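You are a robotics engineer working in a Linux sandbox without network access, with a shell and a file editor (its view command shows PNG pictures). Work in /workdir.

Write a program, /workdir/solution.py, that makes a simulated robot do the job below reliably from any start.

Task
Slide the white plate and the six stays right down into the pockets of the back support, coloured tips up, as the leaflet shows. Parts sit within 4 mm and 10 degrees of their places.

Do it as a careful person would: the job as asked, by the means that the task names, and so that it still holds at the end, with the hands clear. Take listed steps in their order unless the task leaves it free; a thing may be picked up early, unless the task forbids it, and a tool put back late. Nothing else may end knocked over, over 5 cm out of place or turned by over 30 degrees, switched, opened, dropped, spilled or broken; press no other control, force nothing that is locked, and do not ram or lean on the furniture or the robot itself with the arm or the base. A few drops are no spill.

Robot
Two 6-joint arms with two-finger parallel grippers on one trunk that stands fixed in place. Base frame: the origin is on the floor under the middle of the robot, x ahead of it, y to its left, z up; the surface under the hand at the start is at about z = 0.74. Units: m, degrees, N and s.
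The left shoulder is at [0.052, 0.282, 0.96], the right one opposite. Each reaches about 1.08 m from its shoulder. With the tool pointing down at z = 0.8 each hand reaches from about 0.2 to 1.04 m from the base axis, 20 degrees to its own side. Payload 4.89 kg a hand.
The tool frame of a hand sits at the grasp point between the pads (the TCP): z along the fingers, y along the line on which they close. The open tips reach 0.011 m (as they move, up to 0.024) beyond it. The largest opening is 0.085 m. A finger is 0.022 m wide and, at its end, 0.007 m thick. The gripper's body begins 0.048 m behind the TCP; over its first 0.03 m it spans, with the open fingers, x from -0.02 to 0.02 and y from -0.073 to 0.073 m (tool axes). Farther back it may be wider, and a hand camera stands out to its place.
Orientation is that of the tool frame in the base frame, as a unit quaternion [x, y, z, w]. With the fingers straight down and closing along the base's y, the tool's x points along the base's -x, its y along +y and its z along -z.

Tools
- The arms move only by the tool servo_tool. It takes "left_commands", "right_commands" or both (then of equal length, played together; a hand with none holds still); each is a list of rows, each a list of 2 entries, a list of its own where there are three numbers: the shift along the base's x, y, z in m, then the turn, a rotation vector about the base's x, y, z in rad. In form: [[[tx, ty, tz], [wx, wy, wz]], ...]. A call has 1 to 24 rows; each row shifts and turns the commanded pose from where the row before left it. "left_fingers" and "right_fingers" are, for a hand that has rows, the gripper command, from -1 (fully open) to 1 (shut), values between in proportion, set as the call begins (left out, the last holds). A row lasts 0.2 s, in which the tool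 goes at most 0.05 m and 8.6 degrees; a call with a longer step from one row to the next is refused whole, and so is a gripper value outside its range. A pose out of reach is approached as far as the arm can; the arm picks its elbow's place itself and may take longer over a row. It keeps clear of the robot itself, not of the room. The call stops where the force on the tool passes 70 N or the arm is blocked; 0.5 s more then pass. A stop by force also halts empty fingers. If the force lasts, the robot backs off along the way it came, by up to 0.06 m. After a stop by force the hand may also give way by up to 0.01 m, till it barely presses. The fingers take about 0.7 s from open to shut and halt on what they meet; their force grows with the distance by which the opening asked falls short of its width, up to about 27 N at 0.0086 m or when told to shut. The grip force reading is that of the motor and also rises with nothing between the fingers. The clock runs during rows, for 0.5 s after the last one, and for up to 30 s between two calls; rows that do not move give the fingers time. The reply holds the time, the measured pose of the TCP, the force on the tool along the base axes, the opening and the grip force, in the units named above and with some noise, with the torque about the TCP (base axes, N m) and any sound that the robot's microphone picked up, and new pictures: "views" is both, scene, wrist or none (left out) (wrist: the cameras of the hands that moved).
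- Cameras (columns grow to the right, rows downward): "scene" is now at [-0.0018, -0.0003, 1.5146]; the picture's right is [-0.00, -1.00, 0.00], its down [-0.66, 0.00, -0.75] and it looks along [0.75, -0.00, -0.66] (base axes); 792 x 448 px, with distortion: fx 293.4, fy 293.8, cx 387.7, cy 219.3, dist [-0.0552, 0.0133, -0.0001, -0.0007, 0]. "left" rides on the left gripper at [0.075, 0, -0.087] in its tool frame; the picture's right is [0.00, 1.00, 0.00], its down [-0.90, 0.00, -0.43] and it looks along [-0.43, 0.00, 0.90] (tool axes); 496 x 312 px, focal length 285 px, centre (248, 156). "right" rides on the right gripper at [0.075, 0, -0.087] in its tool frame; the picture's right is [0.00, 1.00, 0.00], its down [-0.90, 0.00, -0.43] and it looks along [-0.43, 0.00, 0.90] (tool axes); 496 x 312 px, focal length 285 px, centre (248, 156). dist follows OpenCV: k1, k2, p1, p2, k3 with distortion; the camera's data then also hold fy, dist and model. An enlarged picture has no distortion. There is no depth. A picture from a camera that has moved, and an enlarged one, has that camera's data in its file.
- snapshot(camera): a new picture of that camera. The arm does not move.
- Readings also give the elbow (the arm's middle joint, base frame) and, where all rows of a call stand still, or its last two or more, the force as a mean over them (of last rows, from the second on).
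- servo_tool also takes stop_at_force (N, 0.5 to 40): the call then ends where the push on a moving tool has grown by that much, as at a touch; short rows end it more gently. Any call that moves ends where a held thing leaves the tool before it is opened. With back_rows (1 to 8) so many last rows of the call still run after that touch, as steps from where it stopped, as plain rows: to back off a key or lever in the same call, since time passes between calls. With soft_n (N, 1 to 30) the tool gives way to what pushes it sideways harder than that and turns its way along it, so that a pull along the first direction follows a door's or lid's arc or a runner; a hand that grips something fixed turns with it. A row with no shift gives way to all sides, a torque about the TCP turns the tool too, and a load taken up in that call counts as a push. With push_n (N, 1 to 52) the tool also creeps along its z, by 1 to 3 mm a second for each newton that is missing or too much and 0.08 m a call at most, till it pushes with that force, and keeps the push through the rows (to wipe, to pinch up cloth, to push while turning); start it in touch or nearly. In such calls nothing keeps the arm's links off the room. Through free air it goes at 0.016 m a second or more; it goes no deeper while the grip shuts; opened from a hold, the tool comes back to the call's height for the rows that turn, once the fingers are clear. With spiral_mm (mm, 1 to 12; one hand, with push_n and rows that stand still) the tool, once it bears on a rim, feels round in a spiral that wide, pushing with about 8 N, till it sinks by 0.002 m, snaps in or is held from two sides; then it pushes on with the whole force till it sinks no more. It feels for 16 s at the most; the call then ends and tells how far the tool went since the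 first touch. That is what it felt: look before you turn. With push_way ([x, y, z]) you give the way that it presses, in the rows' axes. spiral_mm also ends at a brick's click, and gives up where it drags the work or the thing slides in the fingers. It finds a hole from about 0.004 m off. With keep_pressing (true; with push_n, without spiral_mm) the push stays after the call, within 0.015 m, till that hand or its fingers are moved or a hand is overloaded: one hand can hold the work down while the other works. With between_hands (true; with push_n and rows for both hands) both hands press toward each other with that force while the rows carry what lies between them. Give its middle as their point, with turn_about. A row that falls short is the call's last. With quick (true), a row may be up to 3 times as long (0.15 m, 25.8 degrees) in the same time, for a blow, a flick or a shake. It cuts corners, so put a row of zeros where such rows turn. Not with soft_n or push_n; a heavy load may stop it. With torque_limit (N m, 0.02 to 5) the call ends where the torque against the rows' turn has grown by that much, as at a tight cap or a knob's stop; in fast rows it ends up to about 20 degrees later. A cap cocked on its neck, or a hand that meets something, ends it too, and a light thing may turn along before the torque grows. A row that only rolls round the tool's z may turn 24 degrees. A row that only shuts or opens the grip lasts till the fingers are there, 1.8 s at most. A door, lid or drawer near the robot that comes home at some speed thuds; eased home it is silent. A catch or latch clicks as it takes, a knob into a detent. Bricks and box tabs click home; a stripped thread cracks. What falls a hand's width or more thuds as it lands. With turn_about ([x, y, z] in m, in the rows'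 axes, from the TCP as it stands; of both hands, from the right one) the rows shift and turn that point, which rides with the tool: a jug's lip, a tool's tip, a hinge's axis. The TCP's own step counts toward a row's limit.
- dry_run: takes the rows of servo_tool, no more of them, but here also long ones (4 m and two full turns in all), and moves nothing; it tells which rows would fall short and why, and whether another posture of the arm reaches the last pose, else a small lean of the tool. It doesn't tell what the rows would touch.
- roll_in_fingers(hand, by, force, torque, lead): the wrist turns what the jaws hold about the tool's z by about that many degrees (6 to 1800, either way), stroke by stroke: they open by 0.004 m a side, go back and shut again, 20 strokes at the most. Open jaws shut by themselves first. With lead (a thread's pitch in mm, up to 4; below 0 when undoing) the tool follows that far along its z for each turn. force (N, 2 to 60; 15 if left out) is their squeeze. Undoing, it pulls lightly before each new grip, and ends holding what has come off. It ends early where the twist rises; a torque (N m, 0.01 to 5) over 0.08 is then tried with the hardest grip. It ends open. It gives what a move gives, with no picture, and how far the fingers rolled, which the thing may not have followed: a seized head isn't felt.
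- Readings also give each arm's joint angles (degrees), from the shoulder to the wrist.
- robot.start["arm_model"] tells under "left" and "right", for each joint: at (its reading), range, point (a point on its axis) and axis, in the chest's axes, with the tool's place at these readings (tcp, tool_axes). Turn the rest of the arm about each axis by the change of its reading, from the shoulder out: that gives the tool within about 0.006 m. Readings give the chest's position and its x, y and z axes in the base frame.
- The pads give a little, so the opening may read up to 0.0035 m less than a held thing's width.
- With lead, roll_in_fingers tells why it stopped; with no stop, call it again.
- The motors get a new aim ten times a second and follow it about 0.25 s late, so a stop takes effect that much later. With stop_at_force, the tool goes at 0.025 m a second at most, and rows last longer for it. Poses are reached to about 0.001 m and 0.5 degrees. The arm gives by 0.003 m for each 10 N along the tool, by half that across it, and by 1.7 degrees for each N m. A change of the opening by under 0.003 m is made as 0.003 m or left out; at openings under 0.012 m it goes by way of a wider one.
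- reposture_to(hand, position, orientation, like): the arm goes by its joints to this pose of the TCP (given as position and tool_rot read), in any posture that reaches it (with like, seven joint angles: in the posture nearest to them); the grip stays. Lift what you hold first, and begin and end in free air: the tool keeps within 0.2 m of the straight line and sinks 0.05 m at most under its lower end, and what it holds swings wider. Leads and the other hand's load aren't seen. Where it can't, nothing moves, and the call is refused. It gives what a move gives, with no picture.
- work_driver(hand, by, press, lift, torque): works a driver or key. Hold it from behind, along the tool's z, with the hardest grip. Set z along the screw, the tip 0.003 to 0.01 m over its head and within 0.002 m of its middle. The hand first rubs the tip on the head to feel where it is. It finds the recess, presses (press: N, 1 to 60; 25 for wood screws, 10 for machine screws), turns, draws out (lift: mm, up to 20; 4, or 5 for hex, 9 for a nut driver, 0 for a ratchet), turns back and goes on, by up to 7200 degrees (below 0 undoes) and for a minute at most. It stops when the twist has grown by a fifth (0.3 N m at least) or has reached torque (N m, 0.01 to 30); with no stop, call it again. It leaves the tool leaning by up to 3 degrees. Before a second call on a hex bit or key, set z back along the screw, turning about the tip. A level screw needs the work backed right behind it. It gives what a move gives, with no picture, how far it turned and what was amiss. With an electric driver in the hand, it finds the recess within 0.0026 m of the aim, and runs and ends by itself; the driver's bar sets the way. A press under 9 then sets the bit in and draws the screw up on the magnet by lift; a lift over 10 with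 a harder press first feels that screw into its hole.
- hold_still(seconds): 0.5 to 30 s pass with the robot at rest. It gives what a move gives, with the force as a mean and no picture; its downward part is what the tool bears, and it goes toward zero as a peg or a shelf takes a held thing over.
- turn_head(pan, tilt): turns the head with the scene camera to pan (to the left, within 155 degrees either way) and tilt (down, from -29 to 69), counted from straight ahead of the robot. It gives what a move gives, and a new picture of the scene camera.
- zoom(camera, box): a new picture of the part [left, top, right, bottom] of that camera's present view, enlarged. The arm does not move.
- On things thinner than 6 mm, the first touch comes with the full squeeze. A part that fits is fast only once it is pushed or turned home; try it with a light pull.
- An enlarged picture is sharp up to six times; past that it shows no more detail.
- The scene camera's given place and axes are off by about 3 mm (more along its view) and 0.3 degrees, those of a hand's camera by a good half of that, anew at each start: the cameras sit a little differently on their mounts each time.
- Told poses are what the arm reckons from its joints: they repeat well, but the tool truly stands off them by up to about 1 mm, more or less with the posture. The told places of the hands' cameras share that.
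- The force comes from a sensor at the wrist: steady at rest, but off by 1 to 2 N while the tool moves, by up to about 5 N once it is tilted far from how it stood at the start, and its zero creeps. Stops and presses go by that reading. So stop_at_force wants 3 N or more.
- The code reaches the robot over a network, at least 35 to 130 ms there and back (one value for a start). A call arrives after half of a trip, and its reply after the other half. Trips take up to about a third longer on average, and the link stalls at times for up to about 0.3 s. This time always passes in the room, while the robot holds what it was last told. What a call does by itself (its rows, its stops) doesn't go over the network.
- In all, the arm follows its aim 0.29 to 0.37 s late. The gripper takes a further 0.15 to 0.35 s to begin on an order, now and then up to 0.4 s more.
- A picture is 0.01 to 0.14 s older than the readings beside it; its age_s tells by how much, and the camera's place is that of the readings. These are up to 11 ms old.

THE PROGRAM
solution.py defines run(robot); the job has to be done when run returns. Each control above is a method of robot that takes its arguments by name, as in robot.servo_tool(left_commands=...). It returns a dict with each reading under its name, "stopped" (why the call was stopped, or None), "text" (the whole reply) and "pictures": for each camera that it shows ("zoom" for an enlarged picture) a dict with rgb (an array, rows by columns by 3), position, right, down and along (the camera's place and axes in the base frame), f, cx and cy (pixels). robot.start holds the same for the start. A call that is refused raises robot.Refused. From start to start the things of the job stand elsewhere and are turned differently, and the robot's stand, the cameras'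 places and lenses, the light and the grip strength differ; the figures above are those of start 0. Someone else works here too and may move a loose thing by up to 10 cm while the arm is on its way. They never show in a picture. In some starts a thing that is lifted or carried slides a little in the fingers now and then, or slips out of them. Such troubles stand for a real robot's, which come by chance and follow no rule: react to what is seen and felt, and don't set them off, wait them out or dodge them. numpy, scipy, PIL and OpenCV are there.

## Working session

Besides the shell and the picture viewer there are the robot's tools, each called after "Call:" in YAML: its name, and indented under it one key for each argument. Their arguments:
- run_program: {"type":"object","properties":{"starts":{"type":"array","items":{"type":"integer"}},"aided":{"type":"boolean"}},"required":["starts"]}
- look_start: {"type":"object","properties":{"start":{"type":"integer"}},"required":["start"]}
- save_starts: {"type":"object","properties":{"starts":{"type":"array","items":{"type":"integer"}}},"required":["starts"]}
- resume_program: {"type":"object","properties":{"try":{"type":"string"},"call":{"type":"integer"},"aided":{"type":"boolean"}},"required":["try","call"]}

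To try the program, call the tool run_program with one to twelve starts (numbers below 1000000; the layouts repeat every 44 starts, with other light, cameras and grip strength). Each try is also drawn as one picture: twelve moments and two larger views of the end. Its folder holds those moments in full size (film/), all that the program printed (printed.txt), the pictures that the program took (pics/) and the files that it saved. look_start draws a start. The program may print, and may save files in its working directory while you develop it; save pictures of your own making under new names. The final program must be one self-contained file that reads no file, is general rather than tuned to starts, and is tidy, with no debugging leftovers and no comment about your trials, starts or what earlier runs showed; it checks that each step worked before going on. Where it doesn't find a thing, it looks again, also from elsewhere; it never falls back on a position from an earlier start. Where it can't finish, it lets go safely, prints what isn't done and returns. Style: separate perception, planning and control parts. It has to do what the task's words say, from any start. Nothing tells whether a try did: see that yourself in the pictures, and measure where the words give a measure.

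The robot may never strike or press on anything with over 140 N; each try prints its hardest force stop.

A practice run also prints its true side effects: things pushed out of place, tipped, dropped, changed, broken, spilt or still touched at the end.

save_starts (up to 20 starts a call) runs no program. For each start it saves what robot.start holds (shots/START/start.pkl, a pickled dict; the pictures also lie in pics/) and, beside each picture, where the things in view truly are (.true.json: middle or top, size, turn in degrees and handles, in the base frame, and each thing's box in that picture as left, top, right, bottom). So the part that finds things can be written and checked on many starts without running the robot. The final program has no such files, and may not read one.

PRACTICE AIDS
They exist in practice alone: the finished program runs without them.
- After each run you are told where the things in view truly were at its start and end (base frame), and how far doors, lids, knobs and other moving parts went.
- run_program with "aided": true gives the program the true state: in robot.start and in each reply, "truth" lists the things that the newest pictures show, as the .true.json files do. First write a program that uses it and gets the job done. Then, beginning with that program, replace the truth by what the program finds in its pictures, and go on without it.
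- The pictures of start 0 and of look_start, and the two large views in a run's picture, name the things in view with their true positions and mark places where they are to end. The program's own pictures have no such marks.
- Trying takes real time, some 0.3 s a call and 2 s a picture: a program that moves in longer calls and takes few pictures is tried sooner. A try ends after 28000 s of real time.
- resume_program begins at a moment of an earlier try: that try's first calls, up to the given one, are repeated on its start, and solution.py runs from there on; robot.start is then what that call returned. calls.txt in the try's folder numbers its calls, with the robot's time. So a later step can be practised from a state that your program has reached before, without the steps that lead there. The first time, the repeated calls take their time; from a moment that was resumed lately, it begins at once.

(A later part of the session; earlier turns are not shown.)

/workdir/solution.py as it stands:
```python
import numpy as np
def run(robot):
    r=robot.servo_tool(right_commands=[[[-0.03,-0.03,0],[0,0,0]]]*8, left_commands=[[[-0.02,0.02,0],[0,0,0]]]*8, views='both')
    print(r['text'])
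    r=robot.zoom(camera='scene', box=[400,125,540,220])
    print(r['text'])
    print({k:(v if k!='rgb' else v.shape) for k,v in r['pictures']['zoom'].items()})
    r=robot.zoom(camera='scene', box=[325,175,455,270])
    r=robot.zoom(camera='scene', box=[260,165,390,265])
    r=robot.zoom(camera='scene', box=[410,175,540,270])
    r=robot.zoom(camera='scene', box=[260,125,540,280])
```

View /workdir/runs/003_start0/film.png

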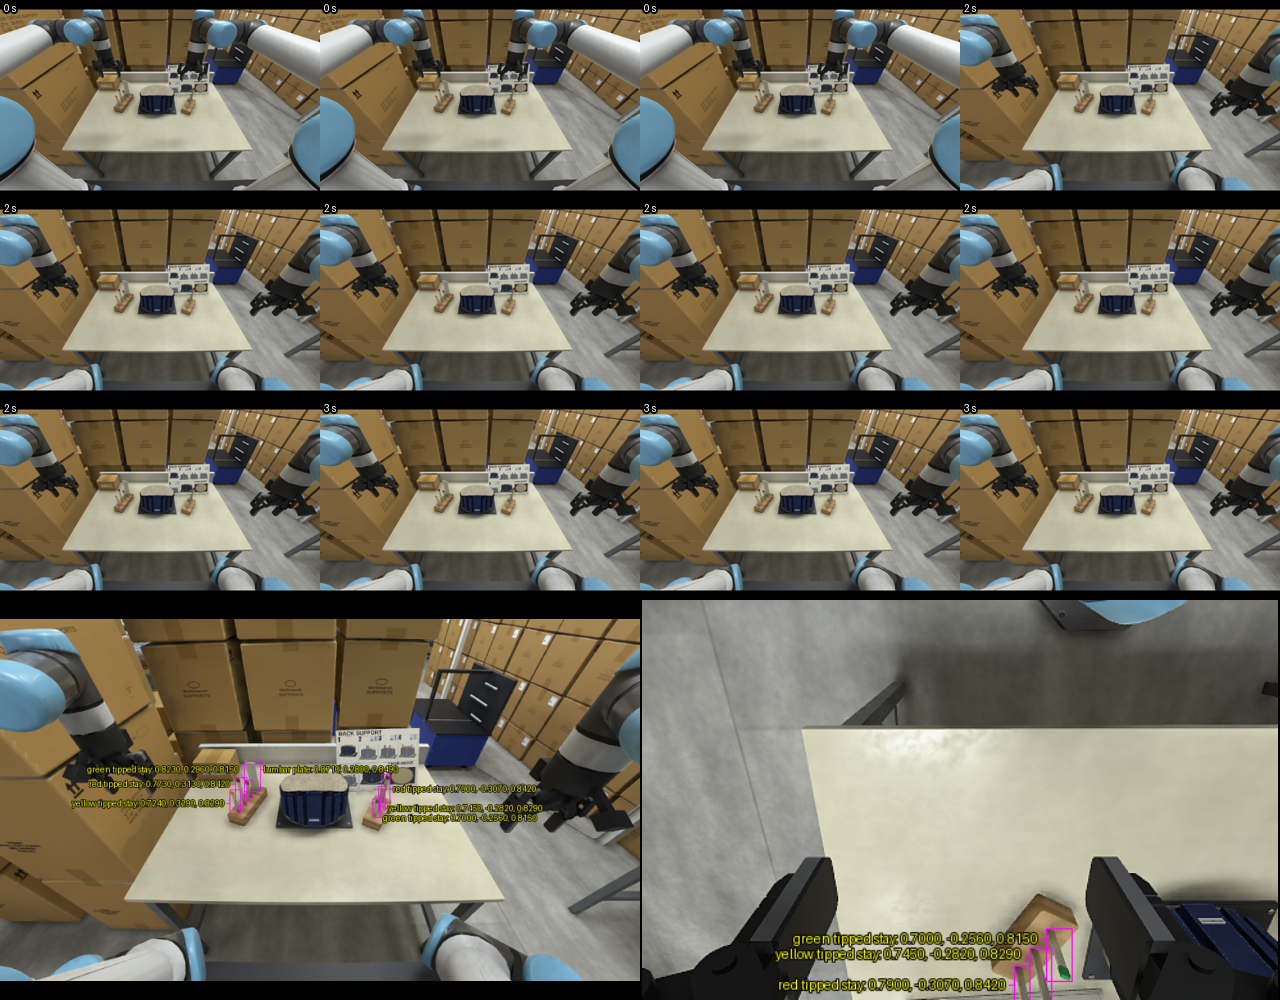

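View /workdir/runs/003_start0/pics/002_zoom.png

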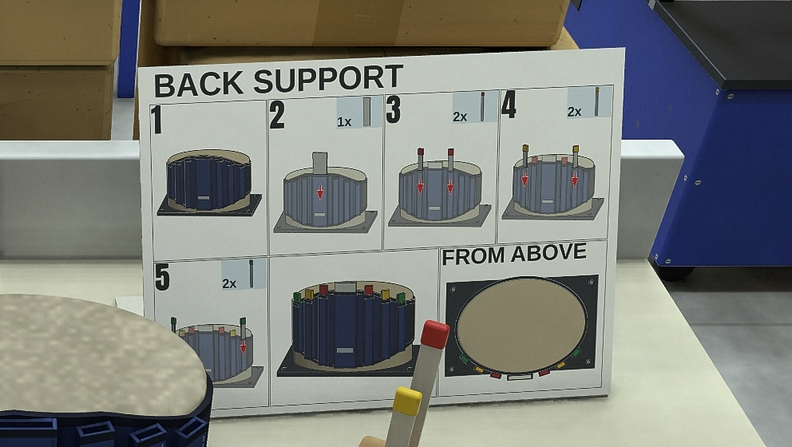

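View /workdir/runs/003_start0/pics/003_zoom.png

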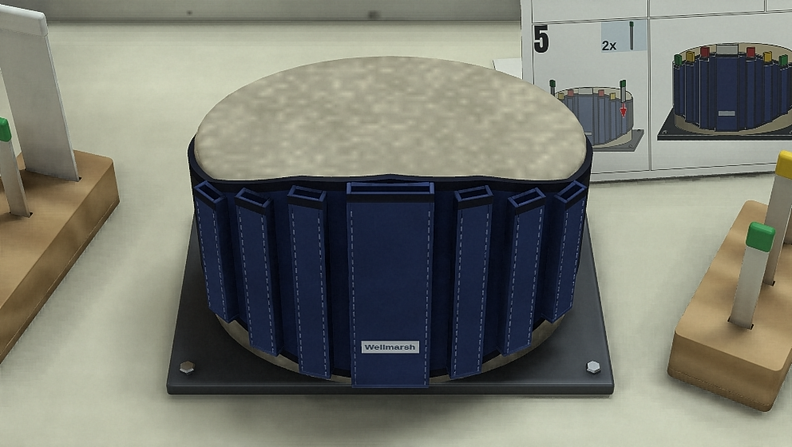

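View /workdir/runs/003_start0/pics/004_zoom.png

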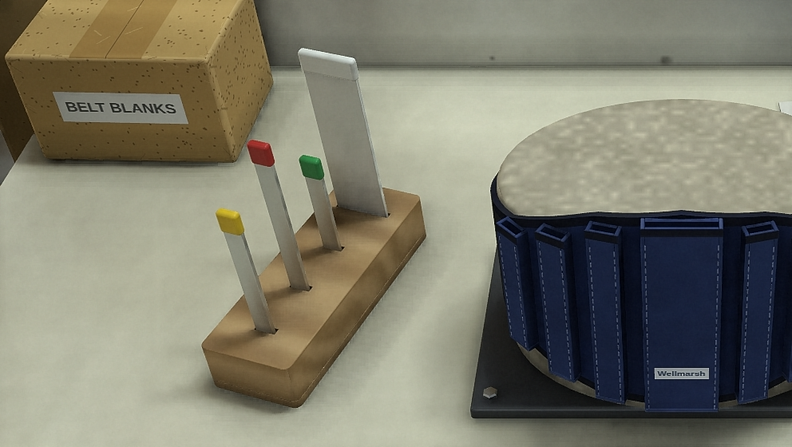

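```bash
cd /workdir; python3 -c "
import json,pickle
for s in range(20):
    t=json.load(open(f'shots/{s}/pics/000_scene.true.json'))
    d=pickle.load(open(f'shots/{s}/start.pkl','rb'))
    p=d['pictures']
    print(s,d['left_position'],d['right_position'],p['scene']['position'],p['scene']['f'],p['left']['f'],p['right']['f'],d['head pan, tilt'],d['chest position'])
    for x in t['things']: print('   ',x['name'],x['centre'],x['size'],x['yaw'],x['tilt'],x['foot_top_z'])
"
```

```text
0 [0.5634, 0.2555, 1.1827] [0.5319, -0.1762, 1.1806] [-1.8000e-03 -3.0000e-04  1.5146e+00] 293.4 284.7 284.7 [-0.2, 41.2] [-0.0001, 0.0, 0.96]
    lumbar plate [0.871, 0.28, 0.849] [0.05, 0.008, 0.202] -109.0 2 [0.748, 0.95]
    red tipped stay [0.773, 0.313, 0.842] [0.018, 0.008, 0.188] -109.0 2 [0.748, 0.936]
    red tipped stay [0.79, -0.307, 0.842] [0.018, 0.008, 0.188] -119.0 2 [0.748, 0.936]
    yellow tipped stay [0.724, 0.329, 0.829] [0.018, 0.008, 0.162] -109.0 2 [0.748, 0.91]
    yellow tipped stay [0.745, -0.282, 0.829] [0.018, 0.008, 0.162] -119.0 2 [0.748, 0.91]
    green tipped stay [0.7, -0.256, 0.815] [0.018, 0.008, 0.135] -119.0 2 [0.748, 0.883]
    green tipped stay [0.823, 0.296, 0.815] [0.018, 0.008, 0.135] -109.0 2 [0.748, 0.883]
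1 [0.5911, 0.3059, 1.1622] [0.5053, -0.2425, 1.1945] [-2.2000e-03 -8.0000e-04  1.5138e+00] 326.9 284.7 284.7 [-0.6, 41.7] [-0.0001, 0.0001, 0.9601]
    lumbar plate [0.882, 0.288, 0.849] [0.05, 0.008, 0.202] -94.0 2 [0.748, 0.95]
    red tipped stay [0.779, 0.295, 0.842] [0.018, 0.008, 0.188] -94.0 2 [0.748, 0.936]
    red tipped stay [0.798, -0.271, 0.842] [0.018, 0.008, 0.188] -127.0 2 [0.748, 0.936]
    yellow tipped stay [0.727, 0.298, 0.829] [0.018, 0.008, 0.162] -94.0 2 [0.748, 0.91]
    yellow tipped stay [0.757, -0.24, 0.829] [0.018, 0.008, 0.162] -127.0 2 [0.748, 0.91]
    green tipped stay [0.716, -0.209, 0.815] [0.018, 0.008, 0.135] -127.0 2 [0.748, 0.883]
    green tipped stay [0.832, 0.291, 0.815] [0.018, 0.008, 0.135] -94.0 2 [0.748, 0.883]
2 [0.531, 0.1797, 1.1065] [0.5352, -0.2903, 1.1226] [-1.3000e-03 -5.7000e-03  1.5161e+00] 401.0 284.7 284.7 [-3.8, 40.1] [0.0001, -0.0001, 0.9601]
    lumbar plate [0.789, 0.244, 0.849] [0.05, 0.008, 0.202] -87.0 2 [0.748, 0.95]
    red tipped stay [0.685, 0.239, 0.842] [0.018, 0.008, 0.188] -87.0 2 [0.748, 0.936]
    red tipped stay [0.726, -0.357, 0.842] [0.018, 0.008, 0.188] -114.0 2 [0.748, 0.936]
    yellow tipped stay [0.633, 0.236, 0.829] [0.018, 0.008, 0.162] -87.0 2 [0.748, 0.91]
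    yellow tipped stay [0.679, -0.335, 0.829] [0.018, 0.008, 0.162] -114.0 2 [0.748, 0.91]
    green tipped stay [0.632, -0.314, 0.815] [0.018, 0.008, 0.135] -114.0 2 [0.748, 0.883]
    green tipped stay [0.738, 0.242, 0.815] [0.018, 0.008, 0.135] -87.0 2 [0.748, 0.883]
    short stay holder [0.681, -0.336, 0.762] [0.08, 0.172, 0.045] -114.0 0 [0.74, 0.785]
    long stay holder [0.714, 0.24, 0.762] [0.08, 0.224, 0.045] -87.0 0 [0.74, 0.785]
3 [0.6252, 0.4077, 1.0978] [0.4668, -0.0842, 1.1609] [-0.0035  0.016   1.5142] 355.7 284.7 284.7 [10.9, 41.4] [-0.0, 0.0, 0.9602]
    lumbar plate [0.82, 0.386, 0.849] [0.05, 0.008, 0.202] -98.0 2 [0.748, 0.95]
    red tipped stay [0.717, 0.4, 0.842] [0.018, 0.008, 0.188] -98.0 2 [0.748, 0.936]
    red tipped stay [0.809, -0.138, 0.842] [0.018, 0.008, 0.188] -106.0 2 [0.748, 0.936]
    yellow tipped stay [0.666, 0.407, 0.829] [0.018, 0.008, 0.162] -98.0 2 [0.748, 0.91]
    yellow tipped stay [0.759, -0.124, 0.829] [0.018, 0.008, 0.162] -106.0 2 [0.748, 0.91]
    green tipped stay [0.71, -0.109, 0.815] [0.018, 0.008, 0.135] -106.0 2 [0.748, 0.883]
    green tipped stay [0.77, 0.393, 0.815] [0.018, 0.008, 0.135] -98.0 2 [0.748, 0.883]
    long stay holder [0.746, 0.396, 0.762] [0.08, 0.224, 0.045] -98.0 0 [0.74, 0.785]
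4 [0.6428, 0.3391, 1.1028] [0.6091, -0.2231, 1.1293] [-3.6000e-03 -1.5000e-03  1.5111e+00] 351.5 284.7 284.7 [-1.1, 43.6] [0.0, 0.0001, 0.96]
    lumbar plate [0.751, 0.298, 0.849] [0.05, 0.008, 0.202] -75.0 2 [0.748, 0.95]
    red tipped stay [0.651, 0.272, 0.842] [0.018, 0.008, 0.188] -75.0 2 [0.748, 0.936]
    red tipped stay [0.809, -0.292, 0.842] [0.018, 0.008, 0.188] -111.0 2 [0.748, 0.936]
    yellow tipped stay [0.601, 0.258, 0.829] [0.018, 0.008, 0.162] -75.0 2 [0.748, 0.91]
    yellow tipped stay [0.761, -0.273, 0.829] [0.018, 0.008, 0.162] -111.0 2 [0.748, 0.91]
    green tipped stay [0.713, -0.255, 0.815] [0.018, 0.008, 0.135] -111.0 2 [0.748, 0.883]
    green tipped stay [0.702, 0.285, 0.815] [0.018, 0.008, 0.135] -75.0 2 [0.748, 0.883]
    long stay holder [0.679, 0.279, 0.762] [0.08, 0.224, 0.045] -75.0 0 [0.74, 0.785]
    short stay holder [0.763, -0.274, 0.762] [0.08, 0.172, 0.045] -111.0 0 [0.74, 0.785]
5 [0.4001, 0.6036, 1.1569] [0.4889, -0.2721, 1.1346] [-0.0023 -0.0063  1.5141] 403.1 284.7 284.7 [-4.3, 41.5] [-0.0001, -0.0001, 0.9601]
    lumbar plate [0.931, 0.292, 0.849] [0.05, 0.008, 0.202] -58.0 2 [0.748, 0.95]
    red tipped stay [0.842, 0.238, 0.842] [0.018, 0.008, 0.188] -58.0 2 [0.748, 0.936]
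    red tipped stay [0.769, -0.317, 0.842] [0.018, 0.008, 0.188] -81.0 2 [0.748, 0.936]
    yellow tipped stay [0.798, 0.211, 0.829] [0.018, 0.008, 0.162] -58.0 2 [0.748, 0.91]
    yellow tipped stay [0.718, -0.326, 0.829] [0.018, 0.008, 0.162] -81.0 2 [0.748, 0.91]
    green tipped stay [0.667, -0.334, 0.815] [0.018, 0.008, 0.135] -81.0 2 [0.748, 0.883]
    green tipped stay [0.887, 0.266, 0.815] [0.018, 0.008, 0.135] -58.0 2 [0.748, 0.883]
    short stay holder [0.72, -0.325, 0.762] [0.08, 0.172, 0.045] -81.0 0 [0.74, 0.785]
6 [0.5092, 0.2349, 1.1613] [0.5333, -0.1723, 1.1835] [-0.0035  0.0066  1.5116] 300.1 284.7 284.7 [4.6, 43.2] [0.0, -0.0001, 0.9603]
    lumbar plate [0.734, 0.388, 0.849] [0.05, 0.008, 0.202] -72.0 2 [0.748, 0.95]
    red tipped stay [0.635, 0.357, 0.842] [0.018, 0.008, 0.188] -72.0 2 [0.748, 0.936]
    red tipped stay [0.748, -0.212, 0.842] [0.018, 0.008, 0.188] -115.0 2 [0.748, 0.936]
    yellow tipped stay [0.586, 0.341, 0.829] [0.018, 0.008, 0.162] -72.0 2 [0.748, 0.91]
    yellow tipped stay [0.701, -0.19, 0.829] [0.018, 0.008, 0.162] -115.0 2 [0.748, 0.91]
    green tipped stay [0.655, -0.168, 0.815] [0.018, 0.008, 0.135] -115.0 2 [0.748, 0.883]
    green tipped stay [0.685, 0.373, 0.815] [0.018, 0.008, 0.135] -72.0 2 [0.748, 0.883]
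    long stay holder [0.662, 0.365, 0.762] [0.08, 0.224, 0.045] -72.0 0 [0.74, 0.785]
7 [0.4861, 0.2792, 1.1847] [0.5295, -0.1831, 1.192] [-0.0042  0.0102  1.511 ] 315.4 284.7 284.7 [7.1, 43.6] [-0.0, -0.0, 0.96]
    lumbar plate [0.73, 0.356, 0.849] [0.05, 0.008, 0.202] -99.0 2 [0.748, 0.95]
    red tipped stay [0.628, 0.372, 0.842] [0.018, 0.008, 0.188] -99.0 2 [0.748, 0.936]
    red tipped stay [0.748, -0.196, 0.842] [0.018, 0.008, 0.188] -84.0 2 [0.748, 0.936]
    yellow tipped stay [0.577, 0.379, 0.829] [0.018, 0.008, 0.162] -99.0 2 [0.748, 0.91]
    yellow tipped stay [0.697, -0.201, 0.829] [0.018, 0.008, 0.162] -84.0 2 [0.748, 0.91]
    green tipped stay [0.645, -0.207, 0.815] [0.018, 0.008, 0.135] -84.0 2 [0.748, 0.883]
    green tipped stay [0.68, 0.363, 0.815] [0.018, 0.008, 0.135] -99.0 2 [0.748, 0.883]
8 [0.4841, 0.2819, 1.0967] [0.5316, -0.1778, 1.1148] [-6.0000e-04 -2.0000e-04  1.5171e+00] 298.0 284.7 284.7 [-0.1, 39.5] [-0.0002, 0.0002, 0.9602]
    lumbar plate [0.907, 0.324, 0.849] [0.05, 0.008, 0.202] -85.0 2 [0.748, 0.95]
    red tipped stay [0.804, 0.316, 0.842] [0.018, 0.008, 0.188] -85.0 2 [0.748, 0.936]
    red tipped stay [0.83, -0.254, 0.842] [0.018, 0.008, 0.188] -78.0 2 [0.748, 0.936]
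    yellow tipped stay [0.752, 0.311, 0.829] [0.018, 0.008, 0.162] -85.0 2 [0.748, 0.91]
    yellow tipped stay [0.779, -0.265, 0.829] [0.018, 0.008, 0.162] -78.0 2 [0.748, 0.91]
    green tipped stay [0.729, -0.276, 0.815] [0.018, 0.008, 0.135] -78.0 2 [0.748, 0.883]
    green tipped stay [0.856, 0.32, 0.815] [0.018, 0.008, 0.135] -85.0 2 [0.748, 0.883]
    short stay holder [0.781, -0.264, 0.762] [0.08, 0.172, 0.045] -78.0 0 [0.74, 0.785]
9 [0.5314, 0.1791, 1.1642] [0.5796, -0.2893, 1.1028] [-4.5000e-03  4.0000e-04  1.5094e+00] 336.3 284.7 284.7 [0.3, 44.8] [0.0002, 0.0001, 0.9601]
    lumbar plate [0.74, 0.223, 0.849] [0.05, 0.008, 0.202] -80.0 2 [0.748, 0.95]
    red tipped stay [0.638, 0.206, 0.842] [0.018, 0.008, 0.188] -80.0 2 [0.748, 0.936]
    red tipped stay [0.72, -0.279, 0.842] [0.018, 0.008, 0.188] -81.0 2 [0.748, 0.936]
    yellow tipped stay [0.587, 0.197, 0.829] [0.018, 0.008, 0.162] -80.0 2 [0.748, 0.91]
    yellow tipped stay [0.669, -0.288, 0.829] [0.018, 0.008, 0.162] -81.0 2 [0.748, 0.91]
    green tipped stay [0.618, -0.296, 0.815] [0.018, 0.008, 0.135] -81.0 2 [0.748, 0.883]
    green tipped stay [0.69, 0.215, 0.815] [0.018, 0.008, 0.135] -80.0 2 [0.748, 0.883]
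    short stay holder [0.672, -0.287, 0.762] [0.08, 0.172, 0.045] -81.0 0 [0.74, 0.785]
    long stay holder [0.666, 0.211, 0.762] [0.08, 0.224, 0.045] -80.0 0 [0.74, 0.785]
10 [0.5085, 0.2356, 1.1339] [0.5188, -0.2122, 1.1777] [-0.0026 -0.006   1.5136] 316.2 284.7 284.7 [-4.1, 41.9] [0.0001, -0.0001, 0.9599]
    lumbar plate [0.983, 0.26, 0.849] [0.05, 0.008, 0.202] -86.0 2 [0.748, 0.95]
    red tipped stay [0.88, 0.252, 0.842] [0.018, 0.008, 0.188] -86.0 2 [0.748, 0.936]
    red tipped stay [0.77, -0.309, 0.842] [0.018, 0.008, 0.188] -101.0 2 [0.748, 0.936]
    yellow tipped stay [0.829, 0.248, 0.829] [0.018, 0.008, 0.162] -86.0 2 [0.748, 0.91]
    yellow tipped stay [0.72, -0.299, 0.829] [0.018, 0.008, 0.162] -101.0 2 [0.748, 0.91]
    green tipped stay [0.669, -0.289, 0.815] [0.018, 0.008, 0.135] -101.0 2 [0.748, 0.883]
    green tipped stay [0.933, 0.256, 0.815] [0.018, 0.008, 0.135] -86.0 2 [0.748, 0.883]
11 [0.627, 0.1989, 1.0964] [0.5219, -0.2047, 1.1474] [-1.3000e-03  3.9000e-03  1.5159e+00] 339.8 284.7 284.7 [2.6, 40.3] [-0.0001, 0.0001, 0.96]
    lumbar plate [0.855, 0.248, 0.849] [0.05, 0.008, 0.202] -101.0 2 [0.748, 0.95]
    red tipped stay [0.753, 0.267, 0.842] [0.018, 0.008, 0.188] -101.0 2 [0.748, 0.936]
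    red tipped stay [0.86, -0.308, 0.842] [0.018, 0.008, 0.188] -93.0 2 [0.748, 0.936]
    yellow tipped stay [0.703, 0.277, 0.829] [0.018, 0.008, 0.162] -101.0 2 [0.748, 0.91]
    yellow tipped stay [0.808, -0.305, 0.829] [0.018, 0.008, 0.162] -93.0 2 [0.748, 0.91]
    green tipped stay [0.757, -0.303, 0.815] [0.018, 0.008, 0.135] -93.0 2 [0.748, 0.883]
    green tipped stay [0.805, 0.258, 0.815] [0.018, 0.008, 0.135] -101.0 2 [0.748, 0.883]
    long stay holder [0.781, 0.262, 0.762] [0.08, 0.224, 0.045] -101.0 0 [0.74, 0.785]
12 [0.3563, 0.6539, 1.1084] [0.5817, -0.2301, 1.1202] [-0.0023  0.0119  1.5152] 301.0 284.7 284.7 [8.1, 40.8] [0.0003, -0.0001, 0.9601]
    lumbar plate [0.804, 0.371, 0.849] [0.05, 0.008, 0.202] -97.0 2 [0.748, 0.95]
    red tipped stay [0.701, 0.385, 0.842] [0.018, 0.008, 0.188] -97.0 2 [0.748, 0.936]
    red tipped stay [0.841, -0.197, 0.842] [0.018, 0.008, 0.188] -121.0 2 [0.748, 0.936]
    yellow tipped stay [0.65, 0.391, 0.829] [0.018, 0.008, 0.162] -97.0 2 [0.748, 0.91]
    yellow tipped stay [0.797, -0.171, 0.829] [0.018, 0.008, 0.162] -121.0 2 [0.748, 0.91]
    green tipped stay [0.752, -0.144, 0.815] [0.018, 0.008, 0.135] -121.0 2 [0.748, 0.883]
    green tipped stay [0.753, 0.378, 0.815] [0.018, 0.008, 0.135] -97.0 2 [0.748, 0.883]
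    short stay holder [0.799, -0.172, 0.762] [0.08, 0.172, 0.045] -121.0 0 [0.74, 0.785]
13 [0.6073, 0.3062, 1.1028] [0.5464, -0.125, 1.1479] [-0.0032  0.0077  1.5125] 400.8 284.7 284.7 [5.3, 42.6] [0.0001, 0.0, 0.96]
    lumbar plate [0.795, 0.349, 0.849] [0.05, 0.008, 0.202] -78.0 2 [0.748, 0.95]
    red tipped stay [0.694, 0.327, 0.842] [0.018, 0.008, 0.188] -78.0 2 [0.748, 0.936]
    red tipped stay [0.801, -0.14, 0.842] [0.018, 0.008, 0.188] -83.0 2 [0.748, 0.936]
    yellow tipped stay [0.643, 0.316, 0.829] [0.018, 0.008, 0.162] -78.0 2 [0.748, 0.91]
    yellow tipped stay [0.75, -0.146, 0.829] [0.018, 0.008, 0.162] -83.0 2 [0.748, 0.91]
    green tipped stay [0.699, -0.152, 0.815] [0.018, 0.008, 0.135] -83.0 2 [0.748, 0.883]
    green tipped stay [0.745, 0.338, 0.815] [0.018, 0.008, 0.135] -78.0 2 [0.748, 0.883]
    long stay holder [0.722, 0.333, 0.762] [0.08, 0.224, 0.045] -78.0 0 [0.74, 0.785]
    short stay holder [0.752, -0.146, 0.762] [0.08, 0.172, 0.045] -83.0 0 [0.74, 0.785]
14 [0.3859, 0.6308, 1.1098] [0.4588, -0.1209, 1.1875] [ 1.0000e-03 -7.5000e-03  1.5218e+00] 397.3 284.7 284.7 [-4.9, 36.4] [0.0001, 0.0001, 0.9601]
    lumbar plate [0.856, 0.31, 0.849] [0.05, 0.008, 0.202] -106.0 2 [0.748, 0.95]
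    red tipped stay [0.757, 0.338, 0.842] [0.018, 0.008, 0.188] -106.0 2 [0.748, 0.936]
    red tipped stay [0.771, -0.234, 0.842] [0.018, 0.008, 0.188] -81.0 2 [0.748, 0.936]
    yellow tipped stay [0.707, 0.352, 0.829] [0.018, 0.008, 0.162] -106.0 2 [0.748, 0.91]
    yellow tipped stay [0.72, -0.242, 0.829] [0.018, 0.008, 0.162] -81.0 2 [0.748, 0.91]
    green tipped stay [0.67, -0.251, 0.815] [0.018, 0.008, 0.135] -81.0 2 [0.748, 0.883]
    green tipped stay [0.807, 0.323, 0.815] [0.018, 0.008, 0.135] -106.0 2 [0.748, 0.883]
15 [0.4853, 0.2809, 1.1813] [0.466, -0.0875, 1.1557] [-0.0039  0.0195  1.5149] 358.3 284.7 284.7 [13.4, 41.0] [-0.0001, 0.0, 0.96]
    lumbar plate [0.863, 0.454, 0.849] [0.05, 0.008, 0.202] -76.0 2 [0.748, 0.95]
    red tipped stay [0.763, 0.43, 0.842] [0.018, 0.008, 0.188] -76.0 2 [0.748, 0.936]
    red tipped stay [0.819, -0.122, 0.842] [0.018, 0.008, 0.188] -88.0 2 [0.748, 0.936]
    yellow tipped stay [0.712, 0.417, 0.829] [0.018, 0.008, 0.162] -76.0 2 [0.748, 0.91]
    yellow tipped stay [0.767, -0.124, 0.829] [0.018, 0.008, 0.162] -88.0 2 [0.748, 0.91]
    green tipped stay [0.715, -0.125, 0.815] [0.018, 0.008, 0.135] -88.0 2 [0.748, 0.883]
    green tipped stay [0.814, 0.442, 0.815] [0.018, 0.008, 0.135] -76.0 2 [0.748, 0.883]
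16 [0.599, 0.325, 1.1124] [0.583, -0.2872, 1.1572] [-2.4000e-03  1.5000e-03  1.5134e+00] 390.6 284.7 284.7 [1.0, 42.0] [-0.0001, 0.0001, 0.9601]
    lumbar plate [0.961, 0.271, 0.849] [0.05, 0.008, 0.202] -101.0 2 [0.748, 0.95]
    red tipped stay [0.859, 0.29, 0.842] [0.018, 0.008, 0.188] -101.0 2 [0.748, 0.936]
    red tipped stay [0.752, -0.221, 0.842] [0.018, 0.008, 0.188] -101.0 2 [0.748, 0.936]
    yellow tipped stay [0.809, 0.3, 0.829] [0.018, 0.008, 0.162] -101.0 2 [0.748, 0.91]
    yellow tipped stay [0.701, -0.211, 0.829] [0.018, 0.008, 0.162] -101.0 2 [0.748, 0.91]
    green tipped stay [0.65, -0.201, 0.815] [0.018, 0.008, 0.135] -101.0 2 [0.748, 0.883]
    green tipped stay [0.911, 0.28, 0.815] [0.018, 0.008, 0.135] -101.0 2 [0.748, 0.883]
    short stay holder [0.703, -0.211, 0.762] [0.08, 0.172, 0.045] -101.0 0 [0.74, 0.785]
17 [0.5796, 0.3523, 1.09] [0.5275, -0.1902, 1.1815] [-0.0039  0.0075  1.5111] 331.3 284.7 284.7 [5.2, 43.5] [0.0001, -0.0, 0.96]
    lumbar plate [0.737, 0.281, 0.849] [0.05, 0.008, 0.202] -87.0 2 [0.748, 0.95]
    red tipped stay [0.634, 0.275, 0.842] [0.018, 0.008, 0.188] -87.0 2 [0.748, 0.936]
    red tipped stay [0.837, -0.202, 0.842] [0.018, 0.008, 0.188] -102.0 2 [0.748, 0.936]
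    yellow tipped stay [0.582, 0.272, 0.829] [0.018, 0.008, 0.162] -87.0 2 [0.748, 0.91]
    yellow tipped stay [0.787, -0.191, 0.829] [0.018, 0.008, 0.162] -102.0 2 [0.748, 0.91]
    green tipped stay [0.736, -0.18, 0.815] [0.018, 0.008, 0.135] -102.0 2 [0.748, 0.883]
    green tipped stay [0.686, 0.278, 0.815] [0.018, 0.008, 0.135] -87.0 2 [0.748, 0.883]
    long stay holder [0.662, 0.277, 0.762] [0.08, 0.224, 0.045] -87.0 0 [0.74, 0.785]
18 [0.5778, 0.2417, 1.1757] [0.5274, -0.1899, 1.1705] [-0.0022  0.0124  1.5156] 298.5 284.7 284.7 [8.4, 40.5] [-0.0001, 0.0001, 0.9601]
    lumbar plate [0.988, 0.317, 0.849] [0.05, 0.008, 0.202] -107.0 2 [0.748, 0.95]
    red tipped stay [0.889, 0.347, 0.842] [0.018, 0.008, 0.188] -107.0 2 [0.748, 0.936]
    red tipped stay [0.881, -0.183, 0.842] [0.018, 0.008, 0.188] -97.0 2 [0.748, 0.936]
    yellow tipped stay [0.84, 0.362, 0.829] [0.018, 0.008, 0.162] -107.0 2 [0.748, 0.91]
    yellow tipped stay [0.83, -0.178, 0.829] [0.018, 0.008, 0.162] -97.0 2 [0.748, 0.91]
    green tipped stay [0.778, -0.172, 0.815] [0.018, 0.008, 0.135] -97.0 2 [0.748, 0.883]
    green tipped stay [0.94, 0.332, 0.815] [0.018, 0.008, 0.135] -107.0 2 [0.748, 0.883]
19 [0.5104, 0.2311, 1.1203] [0.5221, -0.2028, 1.1909] [-0.0032  0.0093  1.5129] 369.9 284.7 284.7 [6.4, 42.3] [-0.0001, 0.0, 0.9599]
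    lumbar plate [0.873, 0.362, 0.849] [0.05, 0.008, 0.202] -79.0 2 [0.748, 0.95]
    red tipped stay [0.772, 0.343, 0.842] [0.018, 0.008, 0.188] -79.0 2 [0.748, 0.936]
    red tipped stay [0.705, -0.23, 0.842] [0.018, 0.008, 0.188] -128.0 2 [0.748, 0.936]
    yellow tipped stay [0.721, 0.333, 0.829] [0.018, 0.008, 0.162] -79.0 2 [0.748, 0.91]
    yellow tipped stay [0.665, -0.199, 0.829] [0.018, 0.008, 0.162] -128.0 2 [0.748, 0.91]
    green tipped stay [0.624, -0.167, 0.815] [0.018, 0.008, 0.135] -128.0 2 [0.748, 0.883]
    green tipped stay [0.823, 0.352, 0.815] [0.018, 0.008, 0.135] -79.0 2 [0.748, 0.883]
```

```bash
cd /workdir; cat > devlib.py <<'E'
import numpy as np, cv2, json
from scipy.spatial.transform import Rotation as Rot
def load(path):
    c=json.load(open(path+'.json'))
    for k in ('position','right','down','along'): c[k]=np.array(c[k],float)
    c['rgb']=cv2.imread(path+'.png')[:,:,::-1].copy()
    return c
def axes(c):
    R=np.array([c['right'],c['down'],c['along']]); u,s,v=np.linalg.svd(R); return u@v
def proj(c,P):
    q=(np.asarray(P)-c['position'])@axes(c).T
    return np.stack([c['f']*q[...,0]/q[...,2]+c['cx'],c['f']*q[...,1]/q[...,2]+c['cy']],-1)
def ray(c,uv):
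    uv=np.asarray(uv,float)
    d=np.stack([(uv[...,0]-c['cx'])/c['f'],(uv[...,1]-c['cy'])/c['f'],np.ones(uv.shape[:-1])],-1)@axes(c)
    return d/np.linalg.norm(d,axis=-1,keepdims=True)
def onz(c,uv,z):
    d=ray(c,uv); return c['position']+d*((z-c['position'][2])/d[...,2])[...,None]
def tri(obs):
    A=np.zeros((3,3));b=np.zeros(3)
    for c,uv in obs:
        d=ray(c,uv);M=np.eye(3)-np.outer(d,d);A+=M;b+=M@c['position']
    return np.linalg.solve(A,b)
E
python3 -c "
from devlib import *
c=load('runs/003_start0/pics/003_zoom')
print(onz(c,[[167,389],[613,389],[187,367],[593,367]],0.75))
for z in (0.9,0.92,0.94): print(onz(c,[[390,188],[308,193],[252,199],[209,191],[474,193],[526,199],[570,191],[390,57]],z))
"
```

```text
[[ 0.67058489  0.15763927  0.75      ]
 [ 0.66969803 -0.16945964  0.75      ]
 [ 0.69219261  0.14525293  0.75      ]
 [ 0.6913721  -0.15731319  0.75      ]]
[[ 0.72126153 -0.00582324  0.9       ]
 [ 0.71611399  0.05051088  0.9       ]
 [ 0.70991507  0.08852246  0.9       ]
 [ 0.71841408  0.1186864   0.9       ]
 [ 0.71580435 -0.06347175  0.9       ]
 [ 0.70940657 -0.09867352  0.9       ]
 [ 0.71773955 -0.12960888  0.9       ]
 [ 0.87805733 -0.0066916   0.9       ]]
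[[ 0.69773203 -0.00564351  0.92      ]
 [ 0.692752    0.04885742  0.92      ]
 [ 0.6867548   0.08563205  0.92      ]
 [ 0.69497724  0.1148144   0.92      ]
 [ 0.69245244 -0.06141604  0.92      ]
 [ 0.68626285 -0.0954723   0.92      ]
 [ 0.69432466 -0.12540098  0.92      ]
 [ 0.84942546 -0.00648361  0.92      ]]
[[ 0.67420253 -0.00546377  0.94      ]
 [ 0.66939001  0.04720396  0.94      ]
 [ 0.66359453  0.08274163  0.94      ]
 [ 0.6715404   0.11094241  0.94      ]
 [ 0.66910052 -0.05936034  0.94      ]
 [ 0.66311912 -0.09227108  0.94      ]
 [ 0.67090977 -0.12119307  0.94      ]
 [ 0.82079359 -0.00627561  0.94      ]]
```

```bash
cd /workdir; cat > motion_dev.py <<'E'
import numpy as np, cv2
from scipy.spatial.transform import Rotation as Rot
class Arm:
    def __init__(s,robot,side):
        s.robot=robot;s.side=side;s.read(robot.start)
        s.cp=s.p.copy();s.cR=s.R
    def read(s,r):
        s.last=r
        s.p=np.array(r[s.side+'_position']);s.R=Rot.from_quat(r[s.side+'_tool_rot'])
        s.f=np.array(r[s.side+'_force']);s.gap=r[s.side+'_finger_gap']
    def go(s,p,R=None,step=0.04,ang=7,fingers=None,still=1,**kw):
        R=s.cR if R is None else R
        d=np.array(p)-s.cp;w=(R*s.cR.inv()).as_rotvec()
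        n=max(1,int(np.ceil(max(np.linalg.norm(d)/step,np.degrees(np.linalg.norm(w))/ang))))
        rows=[[list(d/n),list(w/n)]]*n+[[[0,0,0],[0,0,0]]]*still
        if fingers is not None: kw[s.side+'_fingers']=fingers
        while rows:
            r=s.robot.servo_tool(**{s.side+'_commands':rows[:24]},**kw);rows=rows[24:]
            s.read(r)
            if r['stopped']:
                print('stopped',r['stopped']); s.cp=s.p.copy();s.cR=s.R; return r
        s.cp=np.array(p,float);s.cR=R
        return r
DOWN=Rot.from_quat([0,1,0,0])
def down(yaw=0,pitch=0):
    return Rot.from_euler('z',yaw,degrees=True)*Rot.from_euler('y',pitch,degrees=True)*DOWN
CAM=np.array([0.075,0,-0.087]);ALONG=np.array([-0.4286,0,0.9035])
def view_pose(target,dist,yaw,pitch):
    R=down(yaw,pitch)
    return np.array(target)-R.apply(ALONG)*dist-R.apply(CAM),R
E
cat motion_dev.py > solution.py; cat >> solution.py <<'E'
def run(robot):
    L=Arm(robot,'left');R=Arm(robot,'right')
    L.go([0.45,0.5,1.18],down())
    T=[0.71,-0.005,0.91]
    for tgt,dist,yaw,pitch in [(T,0.30,0,0),(T,0.30,0,25),(T,0.30,60,0),(T,0.30,-60,0),([0.70,-0.005,0.85],0.33,0,-45),([0.72,-0.08,0.86],0.33,45,-30)]:
        p,q=view_pose(tgt,dist,yaw,pitch)
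        r=R.go(p,q,views='wrist')
        print(p,R.p,np.degrees((R.R*q.inv()).as_rotvec()),r['right_joint angles'])
        z=robot.zoom(camera='right',box=[98,62,398,250])
        print(z['text'],z['pictures']['zoom']['rgb'].shape)
        z=robot.zoom(camera='right',box=[198,125,298,187])
        print(z['text'],z['pictures']['zoom']['rgb'].shape)
E
```

```text
(no output)
```

Call:
run_program:
  starts: [0]
  aided: true

```text
start 0: the program ran to its end; ended at 20 s after 19 calls; force stops 0; side effects: none; picture: runs/004_start0/film.png
truly, at the start (base frame, m): lumbar plate middle [0.871, 0.28, 0.849], turned -109.0 degrees; red tipped stay middle [0.773, 0.313, 0.842], turned -109.0 degrees; red tipped stay middle [0.79, -0.307, 0.842], turned -119.0 degrees; yellow tipped stay middle [0.724, 0.329, 0.829], turned -109.0 degrees; yellow tipped stay middle [0.745, -0.282, 0.829], turned -119.0 degrees; green tipped stay middle [0.7, -0.256, 0.815], turned -119.0 degrees; green tipped stay middle [0.823, 0.296, 0.815], turned -109.0 degrees
truly, at the end (base frame, m): lumbar plate middle [0.871, 0.28, 0.849], turned -109.0 degrees; red tipped stay middle [0.773, 0.313, 0.842], turned -109.0 degrees; red tipped stay middle [0.79, -0.307, 0.842], turned -119.0 degrees; yellow tipped stay middle [0.724, 0.329, 0.829], turned -109.0 degrees; yellow tipped stay middle [0.745, -0.282, 0.829], turned -119.0 degrees; green tipped stay middle [0.7, -0.256, 0.815], turned -119.0 degrees; green tipped stay middle [0.823, 0.296, 0.815], turned -109.0 degrees; short stay holder middle [0.747, -0.283, 0.762], turned -119.0 degrees
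[ 0.65642 -0.005    1.09405] [ 0.6562 -0.0052  1.0938] [0. 0. 0.] [24.2, 31.5, 0.0, 56.5, 88.0, 90.0, 24.2]
1.65 times; it has an f, cx and cy of its own (312, 496, 3)
4.96 times; it has an f, cx and cy of its own (312, 496, 3)
[ 0.73922292 -0.005       1.09944983] [ 0.7072 -0.006   1.0976] [ 0.33606565 -9.71223125 -0.07450396] [20.8, 60.1, 0.0, 1.9, 47.7, 84.4, 20.1]
1.65 times; it has an f, cx and cy of its own (312, 496, 3)
4.96 times; it has an f, cx and cy of its own (312, 496, 3)
[ 0.68321    -0.05140164  1.09405   ] [ 0.6506 -0.0521  1.0914] [ 8.24604618 -4.64519344  0.23091867] [18.5, 21.8, 0.0, 73.6, 102.5, 83.6, -41.3]
1.65 times; it has an f, cx and cy of its own (312, 496, 3)
4.96 times; it has an f, cx and cy of its own (312, 496, 3)
[0.68321    0.04140164 1.09405   ] [0.6509 0.0421 1.0918] [-8.26196872 -4.90160537  0.02516773] [30.9, 36.6, 0.0, 49.1, 85.7, 99.6, 90.8]
1.65 times; it has an f, cx and cy of its own (312, 496, 3)
4.96 times; it has an f, cx and cy of its own (312, 496, 3)
[ 0.50371211 -0.005       0.95233037] [ 0.4712 -0.0047  0.9493] [-0.19379382 -9.76992487  0.16807649] [46.1, 23.1, 0.0, 124.6, 192.2, 126.0, 30.8]
1.65 times; it has an f, cx and cy of its own (312, 496, 3)
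4.96 times; it has an f, cx and cy of its own (312, 496, 3)
[ 0.60466063 -0.19533937  1.00964659] [ 0.5725 -0.1947  1.007 ] [ 6.93685044 -6.61608326  0.28544163] [-2.7, 0.1, 0.0, 127.6, 156.6, 61.6, -40.4]
1.65 times; it has an f, cx and cy of its own (312, 496, 3)
4.96 times; it has an f, cx and cy of its own (312, 496, 3)
```

```bash
cd /workdir; cat > tile.py <<'E'
import sys,cv2,numpy as np
out=sys.argv[1];cols=int(sys.argv[2]);sc=float(sys.argv[3]);g=float(sys.argv[4])
ims=[]
for f in sys.argv[5:]:
    im=cv2.imread(f)
    im=(255*(im/255.)**g).astype(np.uint8)
    im=cv2.resize(im,None,fx=sc,fy=sc,interpolation=cv2.INTER_CUBIC if sc>1 else cv2.INTER_AREA)
    cv2.putText(im,f.split('/')[-1][:-4],(3,14),0,0.5,(0,0,255),1)
    ims.append(im)
H=max(i.shape[0] for i in ims);W=max(i.shape[1] for i in ims)
ims=[cv2.copyMakeBorder(i,0,H-i.shape[0],0,W-i.shape[1],0) for i in ims]
while len(ims)%cols: ims.append(np.zeros_like(ims[0]))
cv2.imwrite(out,np.vstack([np.hstack(ims[i:i+cols]) for i in range(0,len(ims),cols)]))
E
python3 tile.py v/a.png 3 1 0.7 $(ls runs/004_start0/pics/*.png | grep -v 000_)
```

```text
(no output)
```

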